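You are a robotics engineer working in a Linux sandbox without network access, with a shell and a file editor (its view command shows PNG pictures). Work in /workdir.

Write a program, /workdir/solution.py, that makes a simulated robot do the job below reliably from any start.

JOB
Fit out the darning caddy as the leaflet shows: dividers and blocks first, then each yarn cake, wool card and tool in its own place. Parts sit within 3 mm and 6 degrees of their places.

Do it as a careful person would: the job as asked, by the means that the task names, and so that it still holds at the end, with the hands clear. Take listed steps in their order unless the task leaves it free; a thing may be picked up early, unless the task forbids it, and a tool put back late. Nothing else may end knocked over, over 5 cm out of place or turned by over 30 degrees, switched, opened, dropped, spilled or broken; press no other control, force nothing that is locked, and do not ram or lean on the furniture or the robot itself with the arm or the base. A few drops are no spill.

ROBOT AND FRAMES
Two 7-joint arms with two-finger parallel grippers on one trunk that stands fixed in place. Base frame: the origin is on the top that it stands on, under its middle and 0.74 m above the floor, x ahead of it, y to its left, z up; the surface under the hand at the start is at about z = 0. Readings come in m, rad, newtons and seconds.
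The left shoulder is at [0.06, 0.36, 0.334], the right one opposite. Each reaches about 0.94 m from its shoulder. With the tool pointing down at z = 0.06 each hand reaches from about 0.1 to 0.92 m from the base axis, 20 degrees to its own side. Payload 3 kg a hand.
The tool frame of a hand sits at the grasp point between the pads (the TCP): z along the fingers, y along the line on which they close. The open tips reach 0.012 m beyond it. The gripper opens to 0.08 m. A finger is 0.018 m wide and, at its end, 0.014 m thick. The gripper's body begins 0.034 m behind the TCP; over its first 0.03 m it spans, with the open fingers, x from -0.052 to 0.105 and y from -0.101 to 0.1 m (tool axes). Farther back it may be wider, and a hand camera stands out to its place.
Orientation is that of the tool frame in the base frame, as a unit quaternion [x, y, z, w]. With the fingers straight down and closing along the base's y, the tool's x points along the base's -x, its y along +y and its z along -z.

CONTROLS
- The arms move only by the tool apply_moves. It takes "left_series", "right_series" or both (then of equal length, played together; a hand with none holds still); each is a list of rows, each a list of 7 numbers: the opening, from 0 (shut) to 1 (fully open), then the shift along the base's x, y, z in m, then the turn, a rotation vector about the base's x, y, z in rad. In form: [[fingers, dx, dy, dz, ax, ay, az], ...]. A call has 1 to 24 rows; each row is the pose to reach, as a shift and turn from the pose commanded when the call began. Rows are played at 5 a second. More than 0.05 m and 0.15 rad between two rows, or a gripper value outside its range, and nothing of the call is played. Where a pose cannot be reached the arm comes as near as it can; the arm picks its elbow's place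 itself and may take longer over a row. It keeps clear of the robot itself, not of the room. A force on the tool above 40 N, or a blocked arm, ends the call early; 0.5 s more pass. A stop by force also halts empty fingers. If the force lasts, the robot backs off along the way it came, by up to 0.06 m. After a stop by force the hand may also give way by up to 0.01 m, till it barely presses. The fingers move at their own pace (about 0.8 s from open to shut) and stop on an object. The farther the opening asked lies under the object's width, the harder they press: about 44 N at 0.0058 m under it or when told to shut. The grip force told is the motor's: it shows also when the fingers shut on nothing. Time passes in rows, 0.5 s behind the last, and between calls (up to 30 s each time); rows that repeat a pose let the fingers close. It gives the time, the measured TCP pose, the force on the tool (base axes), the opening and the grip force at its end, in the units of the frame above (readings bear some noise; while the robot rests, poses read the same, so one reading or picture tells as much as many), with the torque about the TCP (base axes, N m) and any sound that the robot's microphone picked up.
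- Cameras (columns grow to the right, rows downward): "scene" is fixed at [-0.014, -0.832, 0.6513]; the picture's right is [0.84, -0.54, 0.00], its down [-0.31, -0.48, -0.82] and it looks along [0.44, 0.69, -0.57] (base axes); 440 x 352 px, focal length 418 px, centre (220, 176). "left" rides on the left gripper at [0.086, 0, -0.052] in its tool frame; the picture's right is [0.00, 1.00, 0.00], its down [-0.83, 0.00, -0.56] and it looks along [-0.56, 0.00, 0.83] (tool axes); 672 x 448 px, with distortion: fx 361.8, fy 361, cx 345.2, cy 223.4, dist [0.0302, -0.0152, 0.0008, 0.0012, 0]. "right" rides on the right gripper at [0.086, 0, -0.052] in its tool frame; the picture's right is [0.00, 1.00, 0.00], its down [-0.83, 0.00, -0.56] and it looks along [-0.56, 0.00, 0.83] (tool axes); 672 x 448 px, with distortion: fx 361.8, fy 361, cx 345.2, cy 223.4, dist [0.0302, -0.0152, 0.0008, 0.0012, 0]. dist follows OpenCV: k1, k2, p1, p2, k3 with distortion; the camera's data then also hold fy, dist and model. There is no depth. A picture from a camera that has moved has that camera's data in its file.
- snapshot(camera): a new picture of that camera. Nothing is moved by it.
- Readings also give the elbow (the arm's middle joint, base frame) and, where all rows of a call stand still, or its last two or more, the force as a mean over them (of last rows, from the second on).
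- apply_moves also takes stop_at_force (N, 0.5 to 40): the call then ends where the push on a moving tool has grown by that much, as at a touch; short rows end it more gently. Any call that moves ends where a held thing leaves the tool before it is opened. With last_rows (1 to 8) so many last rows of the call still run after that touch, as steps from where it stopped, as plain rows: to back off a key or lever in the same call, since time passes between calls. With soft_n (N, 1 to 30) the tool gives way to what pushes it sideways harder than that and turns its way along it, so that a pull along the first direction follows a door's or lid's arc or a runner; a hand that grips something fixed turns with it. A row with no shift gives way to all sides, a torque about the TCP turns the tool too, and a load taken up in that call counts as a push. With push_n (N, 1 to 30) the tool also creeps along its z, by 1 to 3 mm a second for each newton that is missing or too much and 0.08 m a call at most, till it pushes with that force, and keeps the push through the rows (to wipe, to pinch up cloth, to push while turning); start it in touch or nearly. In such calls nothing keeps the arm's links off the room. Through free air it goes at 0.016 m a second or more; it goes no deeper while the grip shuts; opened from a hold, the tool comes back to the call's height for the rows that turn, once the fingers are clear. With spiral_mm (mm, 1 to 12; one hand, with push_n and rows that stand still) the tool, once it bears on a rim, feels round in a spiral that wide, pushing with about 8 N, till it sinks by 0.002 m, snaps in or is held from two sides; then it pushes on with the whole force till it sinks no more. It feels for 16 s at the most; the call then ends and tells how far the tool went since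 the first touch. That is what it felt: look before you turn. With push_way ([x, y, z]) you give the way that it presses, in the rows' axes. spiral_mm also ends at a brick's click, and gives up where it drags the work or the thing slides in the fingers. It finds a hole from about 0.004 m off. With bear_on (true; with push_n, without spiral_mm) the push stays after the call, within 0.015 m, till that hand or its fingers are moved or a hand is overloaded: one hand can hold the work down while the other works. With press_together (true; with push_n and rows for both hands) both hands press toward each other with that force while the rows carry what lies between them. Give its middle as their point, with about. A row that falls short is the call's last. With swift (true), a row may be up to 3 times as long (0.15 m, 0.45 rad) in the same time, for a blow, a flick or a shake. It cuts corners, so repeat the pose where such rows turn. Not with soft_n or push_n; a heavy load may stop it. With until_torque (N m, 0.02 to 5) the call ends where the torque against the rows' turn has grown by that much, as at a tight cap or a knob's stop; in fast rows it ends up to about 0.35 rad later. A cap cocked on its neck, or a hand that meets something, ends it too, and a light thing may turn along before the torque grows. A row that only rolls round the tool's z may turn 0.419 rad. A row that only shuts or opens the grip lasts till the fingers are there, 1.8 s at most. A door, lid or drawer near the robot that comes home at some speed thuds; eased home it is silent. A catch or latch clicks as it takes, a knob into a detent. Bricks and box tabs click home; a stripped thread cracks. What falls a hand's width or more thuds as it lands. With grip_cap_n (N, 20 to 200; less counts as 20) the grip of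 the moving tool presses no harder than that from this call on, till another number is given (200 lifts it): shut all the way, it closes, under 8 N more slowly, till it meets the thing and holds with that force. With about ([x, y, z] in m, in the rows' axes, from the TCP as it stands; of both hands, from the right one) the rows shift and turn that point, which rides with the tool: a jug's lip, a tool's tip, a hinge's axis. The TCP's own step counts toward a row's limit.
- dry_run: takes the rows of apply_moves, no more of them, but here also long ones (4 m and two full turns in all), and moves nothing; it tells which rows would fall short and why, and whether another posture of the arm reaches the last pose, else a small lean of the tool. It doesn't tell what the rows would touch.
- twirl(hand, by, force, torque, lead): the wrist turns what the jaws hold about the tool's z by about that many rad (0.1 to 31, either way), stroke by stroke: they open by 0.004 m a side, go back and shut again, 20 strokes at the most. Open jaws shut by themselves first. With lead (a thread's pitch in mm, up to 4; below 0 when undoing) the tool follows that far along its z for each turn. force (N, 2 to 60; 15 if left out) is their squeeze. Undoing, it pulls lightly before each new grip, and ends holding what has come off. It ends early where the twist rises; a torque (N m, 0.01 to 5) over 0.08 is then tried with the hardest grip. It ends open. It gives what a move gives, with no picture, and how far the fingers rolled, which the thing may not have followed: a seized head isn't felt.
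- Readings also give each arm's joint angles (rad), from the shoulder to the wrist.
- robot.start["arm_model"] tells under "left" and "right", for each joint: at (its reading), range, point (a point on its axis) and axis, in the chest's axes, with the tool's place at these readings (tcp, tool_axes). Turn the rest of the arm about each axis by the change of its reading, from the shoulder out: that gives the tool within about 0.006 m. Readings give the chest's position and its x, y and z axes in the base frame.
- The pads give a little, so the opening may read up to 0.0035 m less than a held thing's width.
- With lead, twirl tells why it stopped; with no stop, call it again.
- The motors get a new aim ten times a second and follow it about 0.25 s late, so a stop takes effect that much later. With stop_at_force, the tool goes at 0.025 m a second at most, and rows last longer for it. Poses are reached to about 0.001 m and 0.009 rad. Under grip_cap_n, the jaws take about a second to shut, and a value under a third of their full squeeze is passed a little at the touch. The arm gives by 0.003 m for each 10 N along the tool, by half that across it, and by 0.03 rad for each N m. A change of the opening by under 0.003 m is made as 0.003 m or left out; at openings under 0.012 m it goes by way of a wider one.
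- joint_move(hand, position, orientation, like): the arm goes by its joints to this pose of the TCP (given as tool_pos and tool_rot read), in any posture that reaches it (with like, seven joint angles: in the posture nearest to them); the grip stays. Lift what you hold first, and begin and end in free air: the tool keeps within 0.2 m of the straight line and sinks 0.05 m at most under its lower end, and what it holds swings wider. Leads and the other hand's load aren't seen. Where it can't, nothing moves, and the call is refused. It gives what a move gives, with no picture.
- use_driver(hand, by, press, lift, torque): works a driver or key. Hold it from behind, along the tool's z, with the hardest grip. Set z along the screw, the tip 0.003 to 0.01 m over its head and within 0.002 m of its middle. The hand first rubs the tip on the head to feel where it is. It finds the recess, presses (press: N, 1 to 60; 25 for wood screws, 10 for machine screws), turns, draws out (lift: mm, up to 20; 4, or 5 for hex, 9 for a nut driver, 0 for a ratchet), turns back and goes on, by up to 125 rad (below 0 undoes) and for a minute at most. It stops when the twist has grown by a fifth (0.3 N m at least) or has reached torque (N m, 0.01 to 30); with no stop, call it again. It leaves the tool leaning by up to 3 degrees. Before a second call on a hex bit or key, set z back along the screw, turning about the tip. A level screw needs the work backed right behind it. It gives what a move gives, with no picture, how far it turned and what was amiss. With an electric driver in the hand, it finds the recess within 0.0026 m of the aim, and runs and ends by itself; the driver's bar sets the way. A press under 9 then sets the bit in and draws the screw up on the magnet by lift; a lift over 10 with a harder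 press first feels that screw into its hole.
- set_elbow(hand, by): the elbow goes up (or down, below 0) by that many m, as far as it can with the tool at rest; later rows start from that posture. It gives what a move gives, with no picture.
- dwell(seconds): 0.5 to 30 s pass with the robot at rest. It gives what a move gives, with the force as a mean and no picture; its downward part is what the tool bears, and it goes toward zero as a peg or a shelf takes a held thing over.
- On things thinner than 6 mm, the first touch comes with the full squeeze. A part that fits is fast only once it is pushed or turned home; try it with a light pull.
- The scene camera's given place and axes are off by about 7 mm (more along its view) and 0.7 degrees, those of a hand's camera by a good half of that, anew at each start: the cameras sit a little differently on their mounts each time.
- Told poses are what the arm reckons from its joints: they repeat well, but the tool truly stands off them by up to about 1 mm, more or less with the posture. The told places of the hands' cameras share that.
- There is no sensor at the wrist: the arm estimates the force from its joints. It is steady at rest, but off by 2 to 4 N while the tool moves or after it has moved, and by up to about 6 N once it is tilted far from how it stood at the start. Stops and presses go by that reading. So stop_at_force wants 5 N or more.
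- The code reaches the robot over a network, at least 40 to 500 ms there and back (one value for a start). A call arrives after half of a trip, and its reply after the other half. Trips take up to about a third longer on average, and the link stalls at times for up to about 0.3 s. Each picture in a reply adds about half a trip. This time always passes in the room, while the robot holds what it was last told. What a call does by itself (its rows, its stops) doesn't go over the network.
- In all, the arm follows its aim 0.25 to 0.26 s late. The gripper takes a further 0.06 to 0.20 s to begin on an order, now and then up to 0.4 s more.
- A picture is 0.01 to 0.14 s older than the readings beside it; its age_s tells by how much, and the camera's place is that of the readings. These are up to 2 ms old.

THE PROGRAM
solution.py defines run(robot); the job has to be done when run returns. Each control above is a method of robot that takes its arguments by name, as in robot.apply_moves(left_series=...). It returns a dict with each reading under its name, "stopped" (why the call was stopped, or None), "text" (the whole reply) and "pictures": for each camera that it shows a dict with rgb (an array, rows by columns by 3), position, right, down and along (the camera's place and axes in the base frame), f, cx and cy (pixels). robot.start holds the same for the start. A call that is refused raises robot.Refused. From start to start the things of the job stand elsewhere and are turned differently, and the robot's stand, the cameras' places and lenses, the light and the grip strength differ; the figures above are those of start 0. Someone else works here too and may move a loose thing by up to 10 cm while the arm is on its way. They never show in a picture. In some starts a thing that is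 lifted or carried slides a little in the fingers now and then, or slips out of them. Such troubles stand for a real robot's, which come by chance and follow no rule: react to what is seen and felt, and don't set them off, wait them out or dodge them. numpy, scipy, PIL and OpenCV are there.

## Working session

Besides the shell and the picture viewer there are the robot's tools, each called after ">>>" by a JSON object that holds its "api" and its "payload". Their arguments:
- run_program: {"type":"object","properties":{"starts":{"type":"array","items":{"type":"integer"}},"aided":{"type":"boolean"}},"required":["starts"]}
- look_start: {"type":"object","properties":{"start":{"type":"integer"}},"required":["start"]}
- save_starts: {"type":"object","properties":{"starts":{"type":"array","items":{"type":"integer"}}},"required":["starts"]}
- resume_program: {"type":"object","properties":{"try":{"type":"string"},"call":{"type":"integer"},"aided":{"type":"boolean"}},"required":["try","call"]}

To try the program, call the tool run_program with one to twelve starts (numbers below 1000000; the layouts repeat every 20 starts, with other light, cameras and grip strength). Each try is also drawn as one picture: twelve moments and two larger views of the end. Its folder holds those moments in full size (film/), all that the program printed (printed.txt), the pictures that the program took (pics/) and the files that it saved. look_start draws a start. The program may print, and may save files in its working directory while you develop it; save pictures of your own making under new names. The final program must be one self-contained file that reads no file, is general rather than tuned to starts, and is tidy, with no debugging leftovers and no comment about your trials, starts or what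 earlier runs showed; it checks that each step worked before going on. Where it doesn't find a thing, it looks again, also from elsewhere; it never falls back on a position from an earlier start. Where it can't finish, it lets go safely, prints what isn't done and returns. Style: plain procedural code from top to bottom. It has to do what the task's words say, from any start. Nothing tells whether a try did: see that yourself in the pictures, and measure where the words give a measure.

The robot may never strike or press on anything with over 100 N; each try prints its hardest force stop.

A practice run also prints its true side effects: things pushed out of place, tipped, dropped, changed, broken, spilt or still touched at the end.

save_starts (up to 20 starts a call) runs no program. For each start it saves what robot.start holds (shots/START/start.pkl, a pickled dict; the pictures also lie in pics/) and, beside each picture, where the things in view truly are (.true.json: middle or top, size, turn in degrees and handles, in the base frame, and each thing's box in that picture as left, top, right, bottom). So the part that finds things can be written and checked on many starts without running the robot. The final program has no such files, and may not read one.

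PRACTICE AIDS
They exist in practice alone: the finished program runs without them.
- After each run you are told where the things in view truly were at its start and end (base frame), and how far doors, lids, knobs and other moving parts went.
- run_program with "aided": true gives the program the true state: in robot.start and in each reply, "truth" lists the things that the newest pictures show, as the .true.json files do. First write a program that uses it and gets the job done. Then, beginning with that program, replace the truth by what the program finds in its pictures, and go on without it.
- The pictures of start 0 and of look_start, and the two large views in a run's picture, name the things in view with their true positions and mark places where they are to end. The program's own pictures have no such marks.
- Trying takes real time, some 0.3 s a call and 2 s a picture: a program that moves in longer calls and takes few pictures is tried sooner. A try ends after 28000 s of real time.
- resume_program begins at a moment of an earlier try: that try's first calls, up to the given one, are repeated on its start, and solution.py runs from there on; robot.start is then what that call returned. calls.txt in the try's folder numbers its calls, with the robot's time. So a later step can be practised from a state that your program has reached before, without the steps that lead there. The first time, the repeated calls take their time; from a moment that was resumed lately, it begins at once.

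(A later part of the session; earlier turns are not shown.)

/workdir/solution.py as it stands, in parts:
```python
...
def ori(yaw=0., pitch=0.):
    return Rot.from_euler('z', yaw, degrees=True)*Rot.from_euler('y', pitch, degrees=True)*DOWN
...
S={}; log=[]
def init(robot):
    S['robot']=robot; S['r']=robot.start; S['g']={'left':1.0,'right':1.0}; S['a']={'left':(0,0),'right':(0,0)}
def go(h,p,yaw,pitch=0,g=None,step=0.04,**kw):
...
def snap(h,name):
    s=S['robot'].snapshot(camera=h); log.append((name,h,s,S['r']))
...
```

View /workdir/v/m1.png

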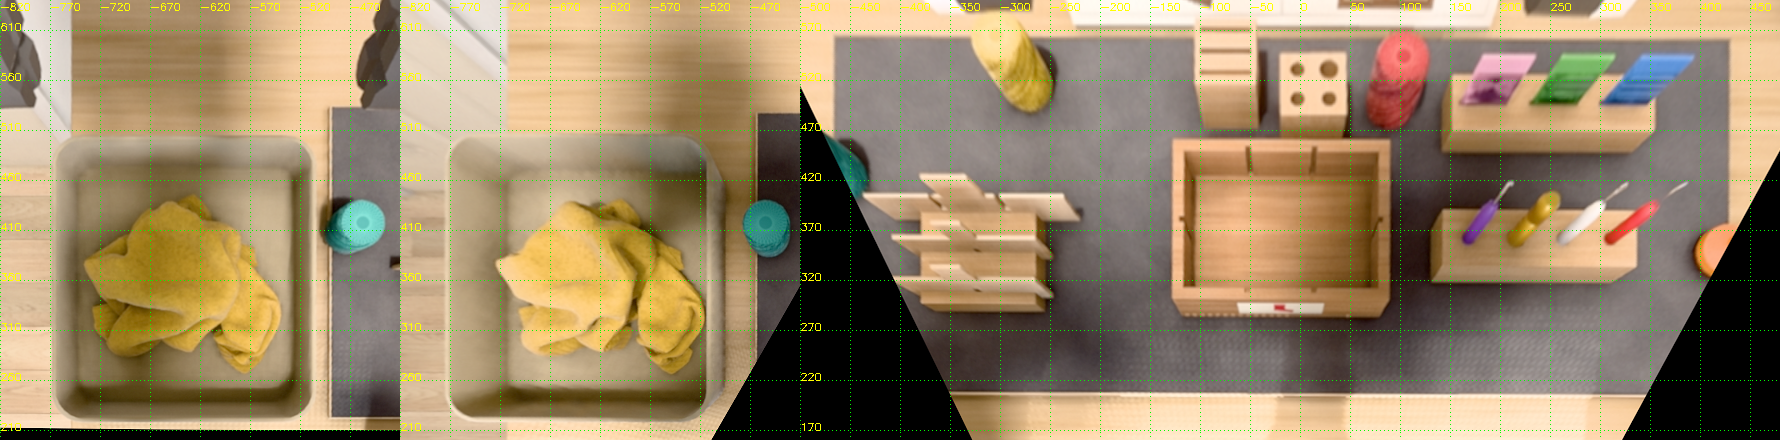

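```bash
mkdir -p /workdir/src; cd /workdir; cat > src/p1_shapes.py <<'EOF'
"""Fit out the darning caddy as its leaflet shows.

The parts are found by fitting their shapes to the pictures of the two hand cameras. One hand
carries a part while the other watches it from the side, and each part is checked in its place
before the next is fetched. Lengths are in mm, angles in degrees, poses are 4 x 4 matrices.
"""
import itertools

import cv2
import numpy as np
from scipy import ndimage
from scipy.spatial.transform import Rotation


# ---------------------------------------------------------------- poses

def pose(shift=(0, 0, 0), turn=(0, 0, 0)):
    """The pose with this shift and this rotation vector."""
    result = np.eye(4)
    result[:3, :3] = cv2.Rodrigues(np.radians(np.array(turn, float)))[0]
    result[:3, 3] = shift
    return result


def spun(angle):
    return pose(turn=(0, 0, angle))


def raised(frame, height):
    return pose((0, 0, height)) @ frame


def turned(frame, turn, pivot):
    """The pose after a turn about a point, both given in the base frame."""
    return pose(pivot, turn) @ pose(-np.asarray(pivot)) @ frame


def inverse(frame):
    return np.linalg.inv(frame)


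def carry(frame, points):
    return np.asarray(points, float) @ frame[:3, :3].T + frame[:3, 3]


def turn_of(frame):
    return Rotation.from_matrix(frame[:3, :3]).as_rotvec(degrees=True)


def length(vector):
    return np.linalg.norm(vector, axis=-1)


def unit(vector):
    return vector / np.maximum(length(vector), 1e-9)[..., None]


def angle_between(first, second):
    return np.degrees(np.arccos(np.clip(unit(first) @ unit(second), -1, 1)))


def bearing(vector):
    return np.degrees(np.arctan2(vector[1], vector[0]))


def heading(angle):
    return np.array([np.cos(np.radians(angle)), np.sin(np.radians(angle)), 0.0])


def wrapped(angle):
    return (angle + 180) % 360 - 180


def spaced(low, high, step):
    """Evenly spread values that keep half a step away from both ends."""
    count = max(1, int(round((high - low) / step)))
    return low + (np.arange(count) + 0.5) * (high - low) / count


def lattice(*axes):
    return np.stack(np.meshgrid(*axes, indexing="ij"), -1).reshape(-1, len(axes)).astype(float)


# ---------------------------------------------------------------- shapes
# A shape holds samples of its edges and of its skin, and the solids that hide what is behind
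# them. An edge sample is a row of: point, direction, the normals of its two faces, the widths
# of these faces, and whether it shows only as an outline.

UP = np.array([0.0, 0.0, 1.0])


def box(x, y, z):
    """The low and high corner of a box; a single number stands for the span from -it to it."""
    return np.array([(-span, span) if np.isscalar(span) else span for span in (x, y, z)], float).T


def within(points, boxes):
    result = np.zeros(len(points), bool)
    for low, high in boxes:
        result |= np.all((points > low) & (points < high), axis=1)
    return result


def edge_rows(points, along, normal1, normal2, width1, width2, outline_only):
    rows = np.empty((len(points), 15))
    rows[:, 0:3], rows[:, 3:6], rows[:, 6:9], rows[:, 9:12] = points, along, normal1, normal2
    rows[:, 12], rows[:, 13], rows[:, 14] = width1, width2, outline_only
    return rows


def box_skin(boxes, step):
    """Points and normals on the faces of boxes."""
    rows = []
    for corners, axis, side in itertools.product(boxes, range(3), (0, 1)):
        points = lattice(*[[corners[side, i]] if i == axis else spaced(*corners[:, i], step)
                           for i in range(3)])
        normals = np.tile(np.eye(3)[axis] * (2 * side - 1), (len(points), 1))
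        rows.append(np.hstack([points, normals]))
    return np.vstack(rows)


def sawn_shape(boxes, cuts=(), holes=(), step=3.0):
    """A shape made of boxes, less the cuts, with round holes (x, y, z, radius) in its top."""
    def solid(points):
        return within(points, boxes) & ~within(points, cuts)

    edges = []
    for corners, axis in itertools.product([*boxes, *cuts], range(3)):
        points = lattice(*[spaced(*corners[:, i], step) + 0.01 if i == axis else corners[:, i]
                           for i in range(3)])
        along, first, second = np.roll(np.eye(3), -axis, axis=0)
        quarters = [(a * first, b * second) for a in (-1, 1) for b in (-1, 1)]
        filled = [solid(points + 0.1 * (a + b)) for a, b in quarters]
        for (a, b), full in zip(quarters, filled):
            found = points[full & (np.sum(filled, axis=0) == 1)]
            widths = [np.cumprod([solid(found + 0.1 * inward + (reach - 0.5) * across)
                                  & ~solid(found - 0.1 * inward + (reach - 0.5) * across)
                                  for reach in range(1, 25)], axis=0).sum(axis=0)
                      for inward, across in ((a, b), (b, a))]
            edges.append(edge_rows(found, along, -a, -b, *widths, False))
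    skin = box_skin(boxes, step)
    skin = skin[~solid(skin[:, :3] + 0.1 * skin[:, 3:]) & solid(skin[:, :3] - 0.1 * skin[:, 3:])]
    for x, y, z, radius in holes:
        outward = np.array([heading(angle) for angle in spaced(0, 360, 115 / radius)])
        edges.append(edge_rows((x, y, z) + radius * outward, np.cross(UP, outward), UP, -outward,
                               6, 20, False))
        skin = skin[length(skin[:, :3] - (x, y, z)) > radius]
    solids = [(corners.mean(axis=0), np.ptp(corners, axis=0) / 2, False) for corners in boxes]
    return finished_shape(np.vstack(edges), skin, solids)


def lathe_shape(profile, cylinders, step=3.0):
    """A round shape from its profile (radius, z), listed from the foot's middle to the top's."""
    profile = np.array(profile, float)
    runs = np.diff(profile, axis=0)
    slopes = unit(runs)

    def swept(angles, radial, axial):
        return np.array([radial * heading(angle) + axial * UP for angle in angles])

    edges, skin = [], []
    facets = np.arange(0, 360, 7.5)
    for start, run, (dr, dz) in zip(profile, runs, slopes):
        for share in spaced(0, 1, step / length(run)):
            radius, z = start + share * run
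            ring = spaced(0, 360, np.degrees(step / max(radius, 2)))
            skin.append(np.hstack([swept(ring, radius, z), swept(ring, dz, -dr)]))
            if abs(dz) > 0.01:
                edges.append(edge_rows(swept(facets, radius, z), swept(facets, dr, dz),
                                       swept(facets - 3.75, dz, -dr), swept(facets + 3.75, dz, -dr),
                                       20, 20, True))
    for (radius, z), (dr1, dz1), (dr2, dz2) in zip(profile[1:], slopes, slopes[1:]):
        if dr1 * dz2 - dz1 * dr2 > 0.15:
            ring = spaced(0, 360, np.degrees(min(step, radius / 4) / radius))
            edges.append(edge_rows(swept(ring, radius, z), swept(ring + 90, 1, 0),
                                   swept(ring, dz1, -dr1), swept(ring, dz2, -dr2), 20, 20, True))
    solids = [(UP * (low + high) / 2, np.array([radius, radius, (high - low) / 2]), True)
              for radius, low, high in cylinders]
    return finished_shape(np.vstack(edges), np.vstack(skin), solids)


def finished_shape(edges, skin, solids):
    cloud = np.vstack([skin[:, :3], edges[edges[:, 14] == 0, :3]])
    ends = np.array([middle + sign * half for middle, half, _ in solids for sign in (-1, 1)])
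    middle = (ends.min(axis=0) + ends.max(axis=0)) / 2
    return {"edges": edges, "skin": skin, "solids": solids, "cloud": cloud, "middle": middle,
            "half": np.ptp(ends, axis=0) / 2}


# ---------------------------------------------------------------- the kit
# Each shape has its origin in the middle of its foot. The caddy's x points from its label to
# its back; dividers and cards have their faces across y.

BOARD_TOP = 9.0
CADDY_FLOOR, CADDY_RIM, BLOCK_TOP = 8.0, 38.0, 44.0
HOLE_DEPTH, SLOT_DEPTH = 24.0, 20.0
HOLES = {"gold": (14, 13), "red": (14, -13), "purple": (-14, 13), "white": (-14, -13)}
SLOTS = {"green": 19, "pink": 0, "blue": -19}

SHAPES = {
    "board": sawn_shape([box(178.5, 447.5, (0, BOARD_TOP))], step=8),
    "leaflet": sawn_shape([box((0, 323), 210, (-3, 0))], step=8),
    "tray": sawn_shape([box(136, (-125, -119), (0, 72)), box(136, (119, 125), (0, 72)),
                        box((-136, -130), 119, (0, 72)), box((130, 136), 119, (0, 72))], step=8),
    "caddy": sawn_shape(
        [box(72, 98, (0, CADDY_FLOOR))]
        + [box(x, 98, (CADDY_FLOOR, CADDY_RIM)) for x in ((-72, -62), (62, 72))]
        + [box(62, y, (CADDY_FLOOR, CADDY_RIM)) for y in ((-98, -88), (88, 98))],
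        [box(2.6, y, (CADDY_FLOOR, CADDY_RIM)) for y in ((-92, -88), (88, 92))]
        + [box(x, (y - 2.6, y + 2.6), (CADDY_FLOOR, CADDY_RIM))
           for x in ((-66, -62), (62, 66)) for y in (-30, 30)]),
    "rack": sawn_shape([box(52, 55, (0, 16))]),
    "card stand": sawn_shape([box(26, 95, (0, 24))]),
    "tool stand": sawn_shape([box(26, 90, (0, 28))]),
    "long divider": sawn_shape([box(91.5, 2, (0, 30)), box(20, 2, (30, 52))],
                               [box((x - 2.6, x + 2.6), 2, (15, 30)) for x in (-30, 30)], step=2.5),
    "short divider": sawn_shape([box(65.5, 2, (0, 30)), box(12.5, 2, (30, 50))],
                                [box(2.6, 2, (0, 15))], step=2.5),
    "slotted block": sawn_shape([box(29, 27, (0, BLOCK_TOP))],
                                [box((x - 2.25, x + 2.25), 22.8, (BLOCK_TOP - SLOT_DEPTH, BLOCK_TOP))
                                 for x in SLOTS.values()], step=2.5),
    "drilled block": sawn_shape([box(29, 27, (0, BLOCK_TOP))],
                                holes=[(x, y, BLOCK_TOP, 8.55 if colour == "gold" else 6.5)
                                       for colour, (x, y) in HOLES.items()], step=2.5),
    "cake": lathe_shape([(0, 0), (22.5, 0), (24.5, 4), (24.5, 44), (22.5, 48), (0, 48)],
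                        [(24.5, 0, 48)]),
    "mushroom": lathe_shape([(0, 0), (19, 0), (25, 4), (25, 7), (23, 9), (8.3, 15), (7.7, 35), (8.2, 50),
                             (9.7, 70), (8.6, 80), (6, 84), (0, 84)],
                            [(25, 0, 9), (8.5, 9, 84)]),
    "card": sawn_shape([box(22, 1.5, (0, 62)), box(20, 3.3, (24, 48))], step=2),
    "tool": lathe_shape([(0, 0), (5.2, 0), (6, 1.5), (6, 56), (5, 62), (3, 66), (0, 66)],
                        [(6, 0, 64), (1.5, 64, 90)], step=2),
    "needle case": lathe_shape([(0, 0), (7.2, 0), (7.9, 1.5), (7.9, 48), (8.2, 50), (8.2, 70),
                                (6.5, 73), (0, 73)], [(8, 0, 73)], step=2),
}
SHAPES["tool"]["cloud"] = np.vstack([SHAPES["tool"]["cloud"], lattice([-1.5, 1.5], [-1.5, 1.5], range(66, 91, 3))])

# The leaflet's steps: name, kind, colour, what takes the part, and its pose in that.
STEPS = [
    ("long divider", "long divider", "wood", "caddy", pose((0, 0, CADDY_FLOOR), (0, 0, 90))),
    ("left short divider", "short divider", "wood", "caddy", pose((0, 30, CADDY_FLOOR))),
    ("right short divider", "short divider", "wood", "caddy", pose((0, -30, CADDY_FLOOR))),
    ("slotted block", "slotted block", "wood", "caddy", pose((-32, 60, CADDY_FLOOR))),
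    ("drilled block", "drilled block", "wood", "caddy", pose((-32, -60, CADDY_FLOOR))),
    *[(f"{colour} cake", "cake", colour, "caddy", pose((32, y, CADDY_FLOOR)))
      for colour, y in (("red", -60), ("teal", 0), ("yellow", 60))],
    ("mushroom", "mushroom", "orange", "caddy", pose((-32, 0, CADDY_FLOOR))),
    *[(f"{colour} card", "card", colour, "slotted block", pose((x, 0, BLOCK_TOP - SLOT_DEPTH), (0, 0, 90)))
      for colour, x in SLOTS.items()],
    *[(name, kind, colour, "drilled block", pose((*HOLES[colour], BLOCK_TOP - HOLE_DEPTH)))
      for name, kind, colour in (("latch hook", "tool", "white"), ("crochet hook", "tool", "purple"),
                                 ("loom pick", "tool", "red"), ("needle case", "needle case", "gold"))],
]
FIXTURES = {"board": "dark", "leaflet": "white", "tray": None, "caddy": "wood", "rack": "wood",
            "card stand": "wood", "tool stand": "wood"}
KIND = {**{name: name for name in FIXTURES}, **{step[0]: step[1] for step in STEPS}}
COLOUR = {**FIXTURES, **{step[0]: step[2] for step in STEPS}}
SEAT = {step[0]: step[3:] for step in STEPS}

WORLD = {}      # name -> pose of each thing that has been found
HANDS = {}      # "left" and "right" -> what is known of that hand


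def shape_of(name):
    return SHAPES[KIND[name]]


def middle_of(name):
    return carry(WORLD[name], shape_of(name)["middle"])


def hand_boxes(opening):
    """Fingers, body, camera and wrist in the tool frame."""
    boxes = [box(19, 101, (-60, -34)), box(32, 101, (-105, -60)), box((-53, -19), 16, (-88, -42)),
             box((62, 106), 18, (-76, -34)), box((19, 80), 8, (-102, -60)), box(58, 58, (-270, -105))]
    for side in (-1, 1):
        for x, y, z in ((9, (0, 14), (-6, 12)), (10, (7, 19), (-14, -6)), (11, (11, 25), (-34, -14))):
            boxes.append(box(x, sorted(side * (opening / 2 + np.array(y))), z))
    return boxes
EOF
cat exlib.txt > solution.py; cat >> solution.py <<'EOF'
def run(robot):
    init(robot)
    tr=robot.start['truth']; ld=[t for t in tr if t['name']=='long divider'][0]['centre']
    C=[ld[0]-0.023,ld[1]-0.29,0.03]
    def at(h,cam,yaw,pitch,name):
        R=ori(yaw,pitch); go(h,np.array(cam)-R.apply([0.086,0,-0.052]),yaw,pitch); S['r']=robot.dwell(seconds=1.2); snap(h,name)
    def lk(h,target,dist,yaw,pitch,name):
        R=ori(yaw,pitch); along=R.apply([-0.56,0,0.83]); at(h,np.array(target)-along*dist,yaw,pitch,name)
    for h,s in (('left',1),('right',-1)):
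        p=np.array(S['r'][h+'_tool_pos']); go(h,[p[0],p[1],0.36],0)
    go('left',[0.33,0.62,0.35],20)
    for h,s in (('right',-1),('left',1)):
        for y in (0.45,0.22,0.0): at(h,[0.37,s*y,0.44],0,25,'survey')
        for yaw,pitch,d in [(0,30,0.26),(0,0,0.28),(80,10,0.24),(160,10,0.24)]:
            lk(h,C,d,-s*yaw,pitch,'caddy')
        if h=='right': go(h,[0.42,-0.1,0.3],60); lk(h,[C[0]+0.27,C[1]-0.08,0.09],0.28,0,-5,'leaflet')
        go(h,[0.42,s*0.25,0.33],-s*40); go(h,[0.33,s*0.62,0.35],s*20)
    pickle.dump([(n,h,s) for n,h,s,r in log]+[('start',None,robot.start)],open('log.pkl','wb'))
EOF
python3 -c "
import time;t=time.time();exec(open('src/p1_shapes.py').read());print(time.time()-t)
for k,s in SHAPES.items(): print(k,len(s['edges']),len(s['skin']),s['middle'],s['half'])"
```

```text
1.7395637035369873
board 632 10394 [0.  0.  4.5] [178.5 447.5   4.5]
leaflet 372 4344 [161.5   0.   -1.5] [161.5 210.    1.5]
tray 548 2560 [ 0.  0. 36.] [136. 125.  36.]
caddy 840 11094 [ 0.  0. 19.] [72. 98. 19.]
rack 308 3310 [0. 0. 8.] [52. 55.  8.]
card stand 352 3422 [ 0.  0. 12.] [26. 95. 12.]
tool stand 344 3426 [ 0.  0. 14.] [26. 90. 14.]
long divider 442 2334 [ 0.  0. 26.] [91.5  2.  26. ]
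short divider 328 1668 [ 0.  0. 25.] [65.5  2.  25. ]
slotted block 372 2542 [ 0.  0. 22.] [29. 27. 22.]
drilled block 339 2533 [ 0.  0. 22.] [29. 27. 22.]
cake 916 1141 [ 0.  0. 24.] [24.5 24.5 24. ]
mushroom 1851 910 [ 0.  0. 42.] [25. 25. 42.]
card 356 1704 [ 0.  0. 31.] [22.   3.3 31. ]
tool 1709 648 [ 0.  0. 45.] [ 6.  6. 45.]
needle case 1877 1011 [ 0.   0.  36.5] [ 8.   8.  36.5]
```

>>> {"api": "run_program", "payload": {"starts": [3,12,14], "aided": true}}

```text
start 3: the program ran to its end; ended at 95 s after 53 calls; force stops 0; side effects: none; picture: runs/009_start3/film.png
truly, at the start (base frame, m): long divider middle [0.378, 0.36, 0.039], turned -90.0 degrees; short divider middle [0.34, 0.36, 0.038], turned -90.0 degrees; short divider middle [0.302, 0.36, 0.038], turned -90.0 degrees; yarn cake middle [0.555, 0.321, 0.033], turned 92.0 degrees; yarn cake middle [0.551, 0.444, 0.033], turned 167.0 degrees; yarn cake middle [0.473, 0.22, 0.033], turned 91.0 degrees; slotted block middle [0.511, 0.102, 0.031], turned 164.0 degrees; drilled block middle [0.489, 0.012, 0.031], turned 21.0 degrees; small darning mushroom middle [0.642, -0.204, 0.017], turned 68.0 degrees; darning wool card middle [0.474, -0.251, 0.044], turned -90.0 degrees; darning wool card middle [0.474, -0.119, 0.044], turned -90.0 degrees; darning wool card middle [0.474, -0.185, 0.044], turned -90.0 degrees; short loom pick middle [0.345, -0.236, 0.058], turned -90.0 degrees; short crochet hook middle [0.345, -0.104, 0.058], turned -90.0 degrees; latch hook middle [0.345, -0.192, 0.058], turned -90.0 degrees; needle case middle [0.345, -0.148, 0.05], turned -90.0 degrees
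truly, at the end (base frame, m): long divider middle [0.378, 0.36, 0.039], turned -90.0 degrees; short divider middle [0.34, 0.36, 0.038], turned -90.0 degrees; short divider middle [0.302, 0.36, 0.038], turned -90.0 degrees; yarn cake middle [0.555, 0.321, 0.033], turned 92.0 degrees; yarn cake middle [0.473, 0.22, 0.033], turned 91.0 degrees; slotted block middle [0.511, 0.102, 0.031], turned 164.0 degrees; drilled block middle [0.489, 0.012, 0.031], turned 21.0 degrees; darning wool card middle [0.474, -0.119, 0.044], turned -90.0 degrees; short loom pick middle [0.345, -0.236, 0.058], turned -90.0 degrees; short crochet hook middle [0.345, -0.104, 0.058], turned -90.0 degrees; latch hook middle [0.345, -0.192, 0.058], turned -90.0 degrees; needle case middle [0.345, -0.148, 0.05], turned -90.0 degrees; yellow jumper middle [0.362, 0.686, 0.028], its own corners (two of the hem, then the upper outer ends) [[0.458, 0.673, 0.01], [0.277, 0.596, 0.008], [0.316, 0.67, 0.008], [0.357, 0.741, 0.009]], the middle of its top edge [0.376, 0.618, 0.006], 20% lying open; canvas basket middle [0.36, 0.684, 0.035], turned -90.0 degrees; divider holder middle [0.34, 0.36, 0.017], turned -90.0 degrees

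start 12: the program ran to its end; ended at 88 s after 53 calls; force stops 0; side effects: none; picture: runs/009_start12/film.png
truly, at the start (base frame, m): long divider middle [0.378, 0.31, 0.039], turned -90.0 degrees; short divider middle [0.34, 0.31, 0.038], turned -90.0 degrees; short divider middle [0.302, 0.31, 0.038], turned -90.0 degrees; yarn cake middle [0.581, 0.337, 0.029], turned 58.0 degrees; yarn cake middle [0.49, 0.146, 0.033], turned -12.0 degrees; slotted block middle [0.5, 0.07, 0.031], turned -90.0 degrees; drilled block middle [0.484, -0.034, 0.031], turned 28.0 degrees; small darning mushroom middle [0.444, -0.406, 0.051], turned -109.0 degrees; darning wool card middle [0.474, -0.301, 0.044], turned -90.0 degrees; darning wool card middle [0.474, -0.169, 0.044], turned -90.0 degrees; darning wool card middle [0.474, -0.235, 0.044], turned -90.0 degrees; short loom pick middle [0.345, -0.286, 0.058], turned -90.0 degrees; short crochet hook middle [0.345, -0.154, 0.058], turned -90.0 degrees; latch hook middle [0.345, -0.242, 0.058], turned -90.0 degrees; needle case middle [0.345, -0.198, 0.05], turned -90.0 degrees; card stand middle [0.475, -0.235, 0.021], turned -90.0 degrees
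truly, at the end (base frame, m): long divider middle [0.378, 0.31, 0.039], turned -90.0 degrees; short divider middle [0.34, 0.31, 0.038], turned -90.0 degrees; short divider middle [0.302, 0.31, 0.038], turned -90.0 degrees; yarn cake middle [0.581, 0.337, 0.029], turned 58.0 degrees; yarn cake middle [0.497, 0.42, 0.033], turned -80.0 degrees; yarn cake middle [0.49, 0.146, 0.033], turned -12.0 degrees; slotted block middle [0.5, 0.07, 0.031], turned -90.0 degrees; drilled block middle [0.484, -0.034, 0.031], turned 28.0 degrees; small darning mushroom middle [0.444, -0.406, 0.051], turned -109.0 degrees; darning wool card middle [0.474, -0.301, 0.044], turned -90.0 degrees; darning wool card middle [0.474, -0.169, 0.044], turned -90.0 degrees; darning wool card middle [0.474, -0.235, 0.044], turned -90.0 degrees; short loom pick middle [0.345, -0.286, 0.058], turned -90.0 degrees; short crochet hook middle [0.345, -0.154, 0.058], turned -90.0 degrees; latch hook middle [0.345, -0.242, 0.058], turned -90.0 degrees; needle case middle [0.345, -0.198, 0.05], turned -90.0 degrees

start 14: the program ran to its end; ended at 91 s after 53 calls; force stops 0; side effects: none; picture: runs/009_start14/film.png
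truly, at the start (base frame, m): long divider middle [0.328, 0.31, 0.039], turned -90.0 degrees; short divider middle [0.29, 0.31, 0.038], turned -90.0 degrees; short divider middle [0.252, 0.31, 0.038], turned -90.0 degrees; yarn cake middle [0.56, 0.344, 0.024], turned -93.0 degrees; yarn cake middle [0.417, 0.415, 0.033], turned -54.0 degrees; yarn cake middle [0.445, 0.212, 0.033], turned 158.0 degrees; slotted block middle [0.467, 0.088, 0.031], turned 25.0 degrees; drilled block middle [0.436, -0.005, 0.031], turned 12.0 degrees; small darning mushroom middle [0.365, -0.454, 0.044], turned -50.0 degrees; darning wool card middle [0.424, -0.301, 0.044], turned -90.0 degrees; darning wool card middle [0.424, -0.169, 0.044], turned -90.0 degrees; darning wool card middle [0.424, -0.235, 0.044], turned -90.0 degrees; short loom pick middle [0.295, -0.286, 0.058], turned -90.0 degrees; short crochet hook middle [0.295, -0.154, 0.058], turned -90.0 degrees; latch hook middle [0.295, -0.242, 0.058], turned -90.0 degrees; needle case middle [0.295, -0.198, 0.05], turned -90.0 degrees
truly, at the end (base frame, m): long divider middle [0.328, 0.31, 0.039], turned -90.0 degrees; short divider middle [0.29, 0.31, 0.038], turned -90.0 degrees; short divider middle [0.252, 0.31, 0.038], turned -90.0 degrees; yarn cake middle [0.56, 0.344, 0.024], turned -93.0 degrees; yarn cake middle [0.417, 0.415, 0.033], turned -54.0 degrees; yarn cake middle [0.445, 0.212, 0.033], turned 158.0 degrees; slotted block middle [0.467, 0.088, 0.031], turned 25.0 degrees; drilled block middle [0.436, -0.005, 0.031], turned 12.0 degrees; small darning mushroom middle [0.365, -0.454, 0.044], turned -50.0 degrees; darning wool card middle [0.424, -0.301, 0.044], turned -90.0 degrees; darning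 wool card middle [0.424, -0.169, 0.044], turned -90.0 degrees; darning wool card middle [0.424, -0.235, 0.044], turned -90.0 degrees; short loom pick middle [0.295, -0.286, 0.058], turned -90.0 degrees; short crochet hook middle [0.295, -0.154, 0.058], turned -90.0 degrees; latch hook middle [0.295, -0.242, 0.058], turned -90.0 degrees; needle case middle [0.295, -0.198, 0.05], turned -90.0 degrees
```

```bash
cd /workdir; ls; ls src runs; cat src/p1_shapes.py
```

```text
cal4.pkl
cal4b.pkl
exlib.txt
m1.py
m2.py
m3.py
m4.py
m5.py
meas.py
mont.py
pics
runs
shots
solution.py
src
start0
v
runs:
002_start1
003_start0
004_start0
005_start4
006_start4
007_start4
008_start4
009_start12
009_start14
009_start3

src:
p1_shapes.py
"""Fit out the darning caddy as its leaflet shows.

The parts are found by fitting their shapes to the pictures of the two hand cameras. One hand
carries a part while the other watches it from the side, and each part is checked in its place
before the next is fetched. Lengths are in mm, angles in degrees, poses are 4 x 4 matrices.
"""
import itertools

import cv2
import numpy as np
from scipy import ndimage
from scipy.spatial.transform import Rotation


# ---------------------------------------------------------------- poses

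def pose(shift=(0, 0, 0), turn=(0, 0, 0)):
    """The pose with this shift and this rotation vector."""
    result = np.eye(4)
    result[:3, :3] = cv2.Rodrigues(np.radians(np.array(turn, float)))[0]
    result[:3, 3] = shift
    return result


def spun(angle):
    return pose(turn=(0, 0, angle))


def raised(frame, height):
    return pose((0, 0, height)) @ frame


def turned(frame, turn, pivot):
    """The pose after a turn about a point, both given in the base frame."""
    return pose(pivot, turn) @ pose(-np.asarray(pivot)) @ frame


def inverse(frame):
    return np.linalg.inv(frame)


def carry(frame, points):
    return np.asarray(points, float) @ frame[:3, :3].T + frame[:3, 3]


def turn_of(frame):
    return Rotation.from_matrix(frame[:3, :3]).as_rotvec(degrees=True)


def length(vector):
    return np.linalg.norm(vector, axis=-1)


def unit(vector):
    return vector / np.maximum(length(vector), 1e-9)[..., None]


def angle_between(first, second):
    return np.degrees(np.arccos(np.clip(unit(first) @ unit(second), -1, 1)))


def bearing(vector):
    return np.degrees(np.arctan2(vector[1], vector[0]))


def heading(angle):
    return np.array([np.cos(np.radians(angle)), np.sin(np.radians(angle)), 0.0])


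def wrapped(angle):
    return (angle + 180) % 360 - 180


def spaced(low, high, step):
    """Evenly spread values that keep half a step away from both ends."""
    count = max(1, int(round((high - low) / step)))
    return low + (np.arange(count) + 0.5) * (high - low) / count


def lattice(*axes):
    return np.stack(np.meshgrid(*axes, indexing="ij"), -1).reshape(-1, len(axes)).astype(float)


# ---------------------------------------------------------------- shapes
# A shape holds samples of its edges and of its skin, and the solids that hide what is behind
# them. An edge sample is a row of: point, direction, the normals of its two faces, the widths
# of these faces, and whether it shows only as an outline.

UP = np.array([0.0, 0.0, 1.0])


def box(x, y, z):
    """The low and high corner of a box; a single number stands for the span from -it to it."""
    return np.array([(-span, span) if np.isscalar(span) else span for span in (x, y, z)], float).T


def within(points, boxes):
    result = np.zeros(len(points), bool)
    for low, high in boxes:
        result |= np.all((points > low) & (points < high), axis=1)
    return result


def edge_rows(points, along, normal1, normal2, width1, width2, outline_only):
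    rows = np.empty((len(points), 15))
    rows[:, 0:3], rows[:, 3:6], rows[:, 6:9], rows[:, 9:12] = points, along, normal1, normal2
    rows[:, 12], rows[:, 13], rows[:, 14] = width1, width2, outline_only
    return rows


def box_skin(boxes, step):
    """Points and normals on the faces of boxes."""
    rows = []
    for corners, axis, side in itertools.product(boxes, range(3), (0, 1)):
        points = lattice(*[[corners[side, i]] if i == axis else spaced(*corners[:, i], step)
                           for i in range(3)])
        normals = np.tile(np.eye(3)[axis] * (2 * side - 1), (len(points), 1))
        rows.append(np.hstack([points, normals]))
    return np.vstack(rows)


def sawn_shape(boxes, cuts=(), holes=(), step=3.0):
    """A shape made of boxes, less the cuts, with round holes (x, y, z, radius) in its top."""
    def solid(points):
        return within(points, boxes) & ~within(points, cuts)

    edges = []
    for corners, axis in itertools.product([*boxes, *cuts], range(3)):
        points = lattice(*[spaced(*corners[:, i], step) + 0.01 if i == axis else corners[:, i]
                           for i in range(3)])
        along, first, second = np.roll(np.eye(3), -axis, axis=0)
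        quarters = [(a * first, b * second) for a in (-1, 1) for b in (-1, 1)]
        filled = [solid(points + 0.1 * (a + b)) for a, b in quarters]
        for (a, b), full in zip(quarters, filled):
            found = points[full & (np.sum(filled, axis=0) == 1)]
            widths = [np.cumprod([solid(found + 0.1 * inward + (reach - 0.5) * across)
                                  & ~solid(found - 0.1 * inward + (reach - 0.5) * across)
                                  for reach in range(1, 25)], axis=0).sum(axis=0)
                      for inward, across in ((a, b), (b, a))]
            edges.append(edge_rows(found, along, -a, -b, *widths, False))
    skin = box_skin(boxes, step)
    skin = skin[~solid(skin[:, :3] + 0.1 * skin[:, 3:]) & solid(skin[:, :3] - 0.1 * skin[:, 3:])]
    for x, y, z, radius in holes:
        outward = np.array([heading(angle) for angle in spaced(0, 360, 115 / radius)])
        edges.append(edge_rows((x, y, z) + radius * outward, np.cross(UP, outward), UP, -outward,
                               6, 20, False))
        skin = skin[length(skin[:, :3] - (x, y, z)) > radius]
    solids = [(corners.mean(axis=0), np.ptp(corners, axis=0) / 2, False) for corners in boxes]
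    return finished_shape(np.vstack(edges), skin, solids)


def lathe_shape(profile, cylinders, step=3.0):
    """A round shape from its profile (radius, z), listed from the foot's middle to the top's."""
    profile = np.array(profile, float)
    runs = np.diff(profile, axis=0)
    slopes = unit(runs)

    def swept(angles, radial, axial):
        return np.array([radial * heading(angle) + axial * UP for angle in angles])

    edges, skin = [], []
    facets = np.arange(0, 360, 7.5)
    for start, run, (dr, dz) in zip(profile, runs, slopes):
        for share in spaced(0, 1, step / length(run)):
            radius, z = start + share * run
            ring = spaced(0, 360, np.degrees(step / max(radius, 2)))
            skin.append(np.hstack([swept(ring, radius, z), swept(ring, dz, -dr)]))
            if abs(dz) > 0.01:
                edges.append(edge_rows(swept(facets, radius, z), swept(facets, dr, dz),
                                       swept(facets - 3.75, dz, -dr), swept(facets + 3.75, dz, -dr),
                                       20, 20, True))
    for (radius, z), (dr1, dz1), (dr2, dz2) in zip(profile[1:], slopes, slopes[1:]):
        if dr1 * dz2 - dz1 * dr2 > 0.15:
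            ring = spaced(0, 360, np.degrees(min(step, radius / 4) / radius))
            edges.append(edge_rows(swept(ring, radius, z), swept(ring + 90, 1, 0),
                                   swept(ring, dz1, -dr1), swept(ring, dz2, -dr2), 20, 20, True))
    solids = [(UP * (low + high) / 2, np.array([radius, radius, (high - low) / 2]), True)
              for radius, low, high in cylinders]
    return finished_shape(np.vstack(edges), np.vstack(skin), solids)


def finished_shape(edges, skin, solids):
    cloud = np.vstack([skin[:, :3], edges[edges[:, 14] == 0, :3]])
    ends = np.array([middle + sign * half for middle, half, _ in solids for sign in (-1, 1)])
    middle = (ends.min(axis=0) + ends.max(axis=0)) / 2
    return {"edges": edges, "skin": skin, "solids": solids, "cloud": cloud, "middle": middle,
            "half": np.ptp(ends, axis=0) / 2}


# ---------------------------------------------------------------- the kit
# Each shape has its origin in the middle of its foot. The caddy's x points from its label to
# its back; dividers and cards have their faces across y.

BOARD_TOP = 9.0
CADDY_FLOOR, CADDY_RIM, BLOCK_TOP = 8.0, 38.0, 44.0
HOLE_DEPTH, SLOT_DEPTH = 24.0, 20.0
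HOLES = {"gold": (14, 13), "red": (14, -13), "purple": (-14, 13), "white": (-14, -13)}
SLOTS = {"green": 19, "pink": 0, "blue": -19}

SHAPES = {
    "board": sawn_shape([box(178.5, 447.5, (0, BOARD_TOP))], step=8),
    "leaflet": sawn_shape([box((0, 323), 210, (-3, 0))], step=8),
    "tray": sawn_shape([box(136, (-125, -119), (0, 72)), box(136, (119, 125), (0, 72)),
                        box((-136, -130), 119, (0, 72)), box((130, 136), 119, (0, 72))], step=8),
    "caddy": sawn_shape(
        [box(72, 98, (0, CADDY_FLOOR))]
        + [box(x, 98, (CADDY_FLOOR, CADDY_RIM)) for x in ((-72, -62), (62, 72))]
        + [box(62, y, (CADDY_FLOOR, CADDY_RIM)) for y in ((-98, -88), (88, 98))],
        [box(2.6, y, (CADDY_FLOOR, CADDY_RIM)) for y in ((-92, -88), (88, 92))]
        + [box(x, (y - 2.6, y + 2.6), (CADDY_FLOOR, CADDY_RIM))
           for x in ((-66, -62), (62, 66)) for y in (-30, 30)]),
    "rack": sawn_shape([box(52, 55, (0, 16))]),
    "card stand": sawn_shape([box(26, 95, (0, 24))]),
    "tool stand": sawn_shape([box(26, 90, (0, 28))]),
    "long divider": sawn_shape([box(91.5, 2, (0, 30)), box(20, 2, (30, 52))],
                               [box((x - 2.6, x + 2.6), 2, (15, 30)) for x in (-30, 30)], step=2.5),
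    "short divider": sawn_shape([box(65.5, 2, (0, 30)), box(12.5, 2, (30, 50))],
                                [box(2.6, 2, (0, 15))], step=2.5),
    "slotted block": sawn_shape([box(29, 27, (0, BLOCK_TOP))],
                                [box((x - 2.25, x + 2.25), 22.8, (BLOCK_TOP - SLOT_DEPTH, BLOCK_TOP))
                                 for x in SLOTS.values()], step=2.5),
    "drilled block": sawn_shape([box(29, 27, (0, BLOCK_TOP))],
                                holes=[(x, y, BLOCK_TOP, 8.55 if colour == "gold" else 6.5)
                                       for colour, (x, y) in HOLES.items()], step=2.5),
    "cake": lathe_shape([(0, 0), (22.5, 0), (24.5, 4), (24.5, 44), (22.5, 48), (0, 48)],
                        [(24.5, 0, 48)]),
    "mushroom": lathe_shape([(0, 0), (19, 0), (25, 4), (25, 7), (23, 9), (8.3, 15), (7.7, 35), (8.2, 50),
                             (9.7, 70), (8.6, 80), (6, 84), (0, 84)],
                            [(25, 0, 9), (8.5, 9, 84)]),
    "card": sawn_shape([box(22, 1.5, (0, 62)), box(20, 3.3, (24, 48))], step=2),
    "tool": lathe_shape([(0, 0), (5.2, 0), (6, 1.5), (6, 56), (5, 62), (3, 66), (0, 66)],
                        [(6, 0, 64), (1.5, 64, 90)], step=2),
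    "needle case": lathe_shape([(0, 0), (7.2, 0), (7.9, 1.5), (7.9, 48), (8.2, 50), (8.2, 70),
                                (6.5, 73), (0, 73)], [(8, 0, 73)], step=2),
}
SHAPES["tool"]["cloud"] = np.vstack([SHAPES["tool"]["cloud"], lattice([-1.5, 1.5], [-1.5, 1.5], range(66, 91, 3))])

# The leaflet's steps: name, kind, colour, what takes the part, and its pose in that.
STEPS = [
    ("long divider", "long divider", "wood", "caddy", pose((0, 0, CADDY_FLOOR), (0, 0, 90))),
    ("left short divider", "short divider", "wood", "caddy", pose((0, 30, CADDY_FLOOR))),
    ("right short divider", "short divider", "wood", "caddy", pose((0, -30, CADDY_FLOOR))),
    ("slotted block", "slotted block", "wood", "caddy", pose((-32, 60, CADDY_FLOOR))),
    ("drilled block", "drilled block", "wood", "caddy", pose((-32, -60, CADDY_FLOOR))),
    *[(f"{colour} cake", "cake", colour, "caddy", pose((32, y, CADDY_FLOOR)))
      for colour, y in (("red", -60), ("teal", 0), ("yellow", 60))],
    ("mushroom", "mushroom", "orange", "caddy", pose((-32, 0, CADDY_FLOOR))),
    *[(f"{colour} card", "card", colour, "slotted block", pose((x, 0, BLOCK_TOP - SLOT_DEPTH), (0, 0, 90)))
      for colour, x in SLOTS.items()],
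    *[(name, kind, colour, "drilled block", pose((*HOLES[colour], BLOCK_TOP - HOLE_DEPTH)))
      for name, kind, colour in (("latch hook", "tool", "white"), ("crochet hook", "tool", "purple"),
                                 ("loom pick", "tool", "red"), ("needle case", "needle case", "gold"))],
]
FIXTURES = {"board": "dark", "leaflet": "white", "tray": None, "caddy": "wood", "rack": "wood",
            "card stand": "wood", "tool stand": "wood"}
KIND = {**{name: name for name in FIXTURES}, **{step[0]: step[1] for step in STEPS}}
COLOUR = {**FIXTURES, **{step[0]: step[2] for step in STEPS}}
SEAT = {step[0]: step[3:] for step in STEPS}

WORLD = {}      # name -> pose of each thing that has been found
HANDS = {}      # "left" and "right" -> what is known of that hand


def shape_of(name):
    return SHAPES[KIND[name]]


def middle_of(name):
    return carry(WORLD[name], shape_of(name)["middle"])


def hand_boxes(opening):
    """Fingers, body, camera and wrist in the tool frame."""
    boxes = [box(19, 101, (-60, -34)), box(32, 101, (-105, -60)), box((-53, -19), 16, (-88, -42)),
             box((62, 106), 18, (-76, -34)), box((19, 80), 8, (-102, -60)), box(58, 58, (-270, -105))]
    for side in (-1, 1):
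        for x, y, z in ((9, (0, 14), (-6, 12)), (10, (7, 19), (-14, -6)), (11, (11, 25), (-34, -14))):
            boxes.append(box(x, sorted(side * (opening / 2 + np.array(y))), z))
    return boxes
```

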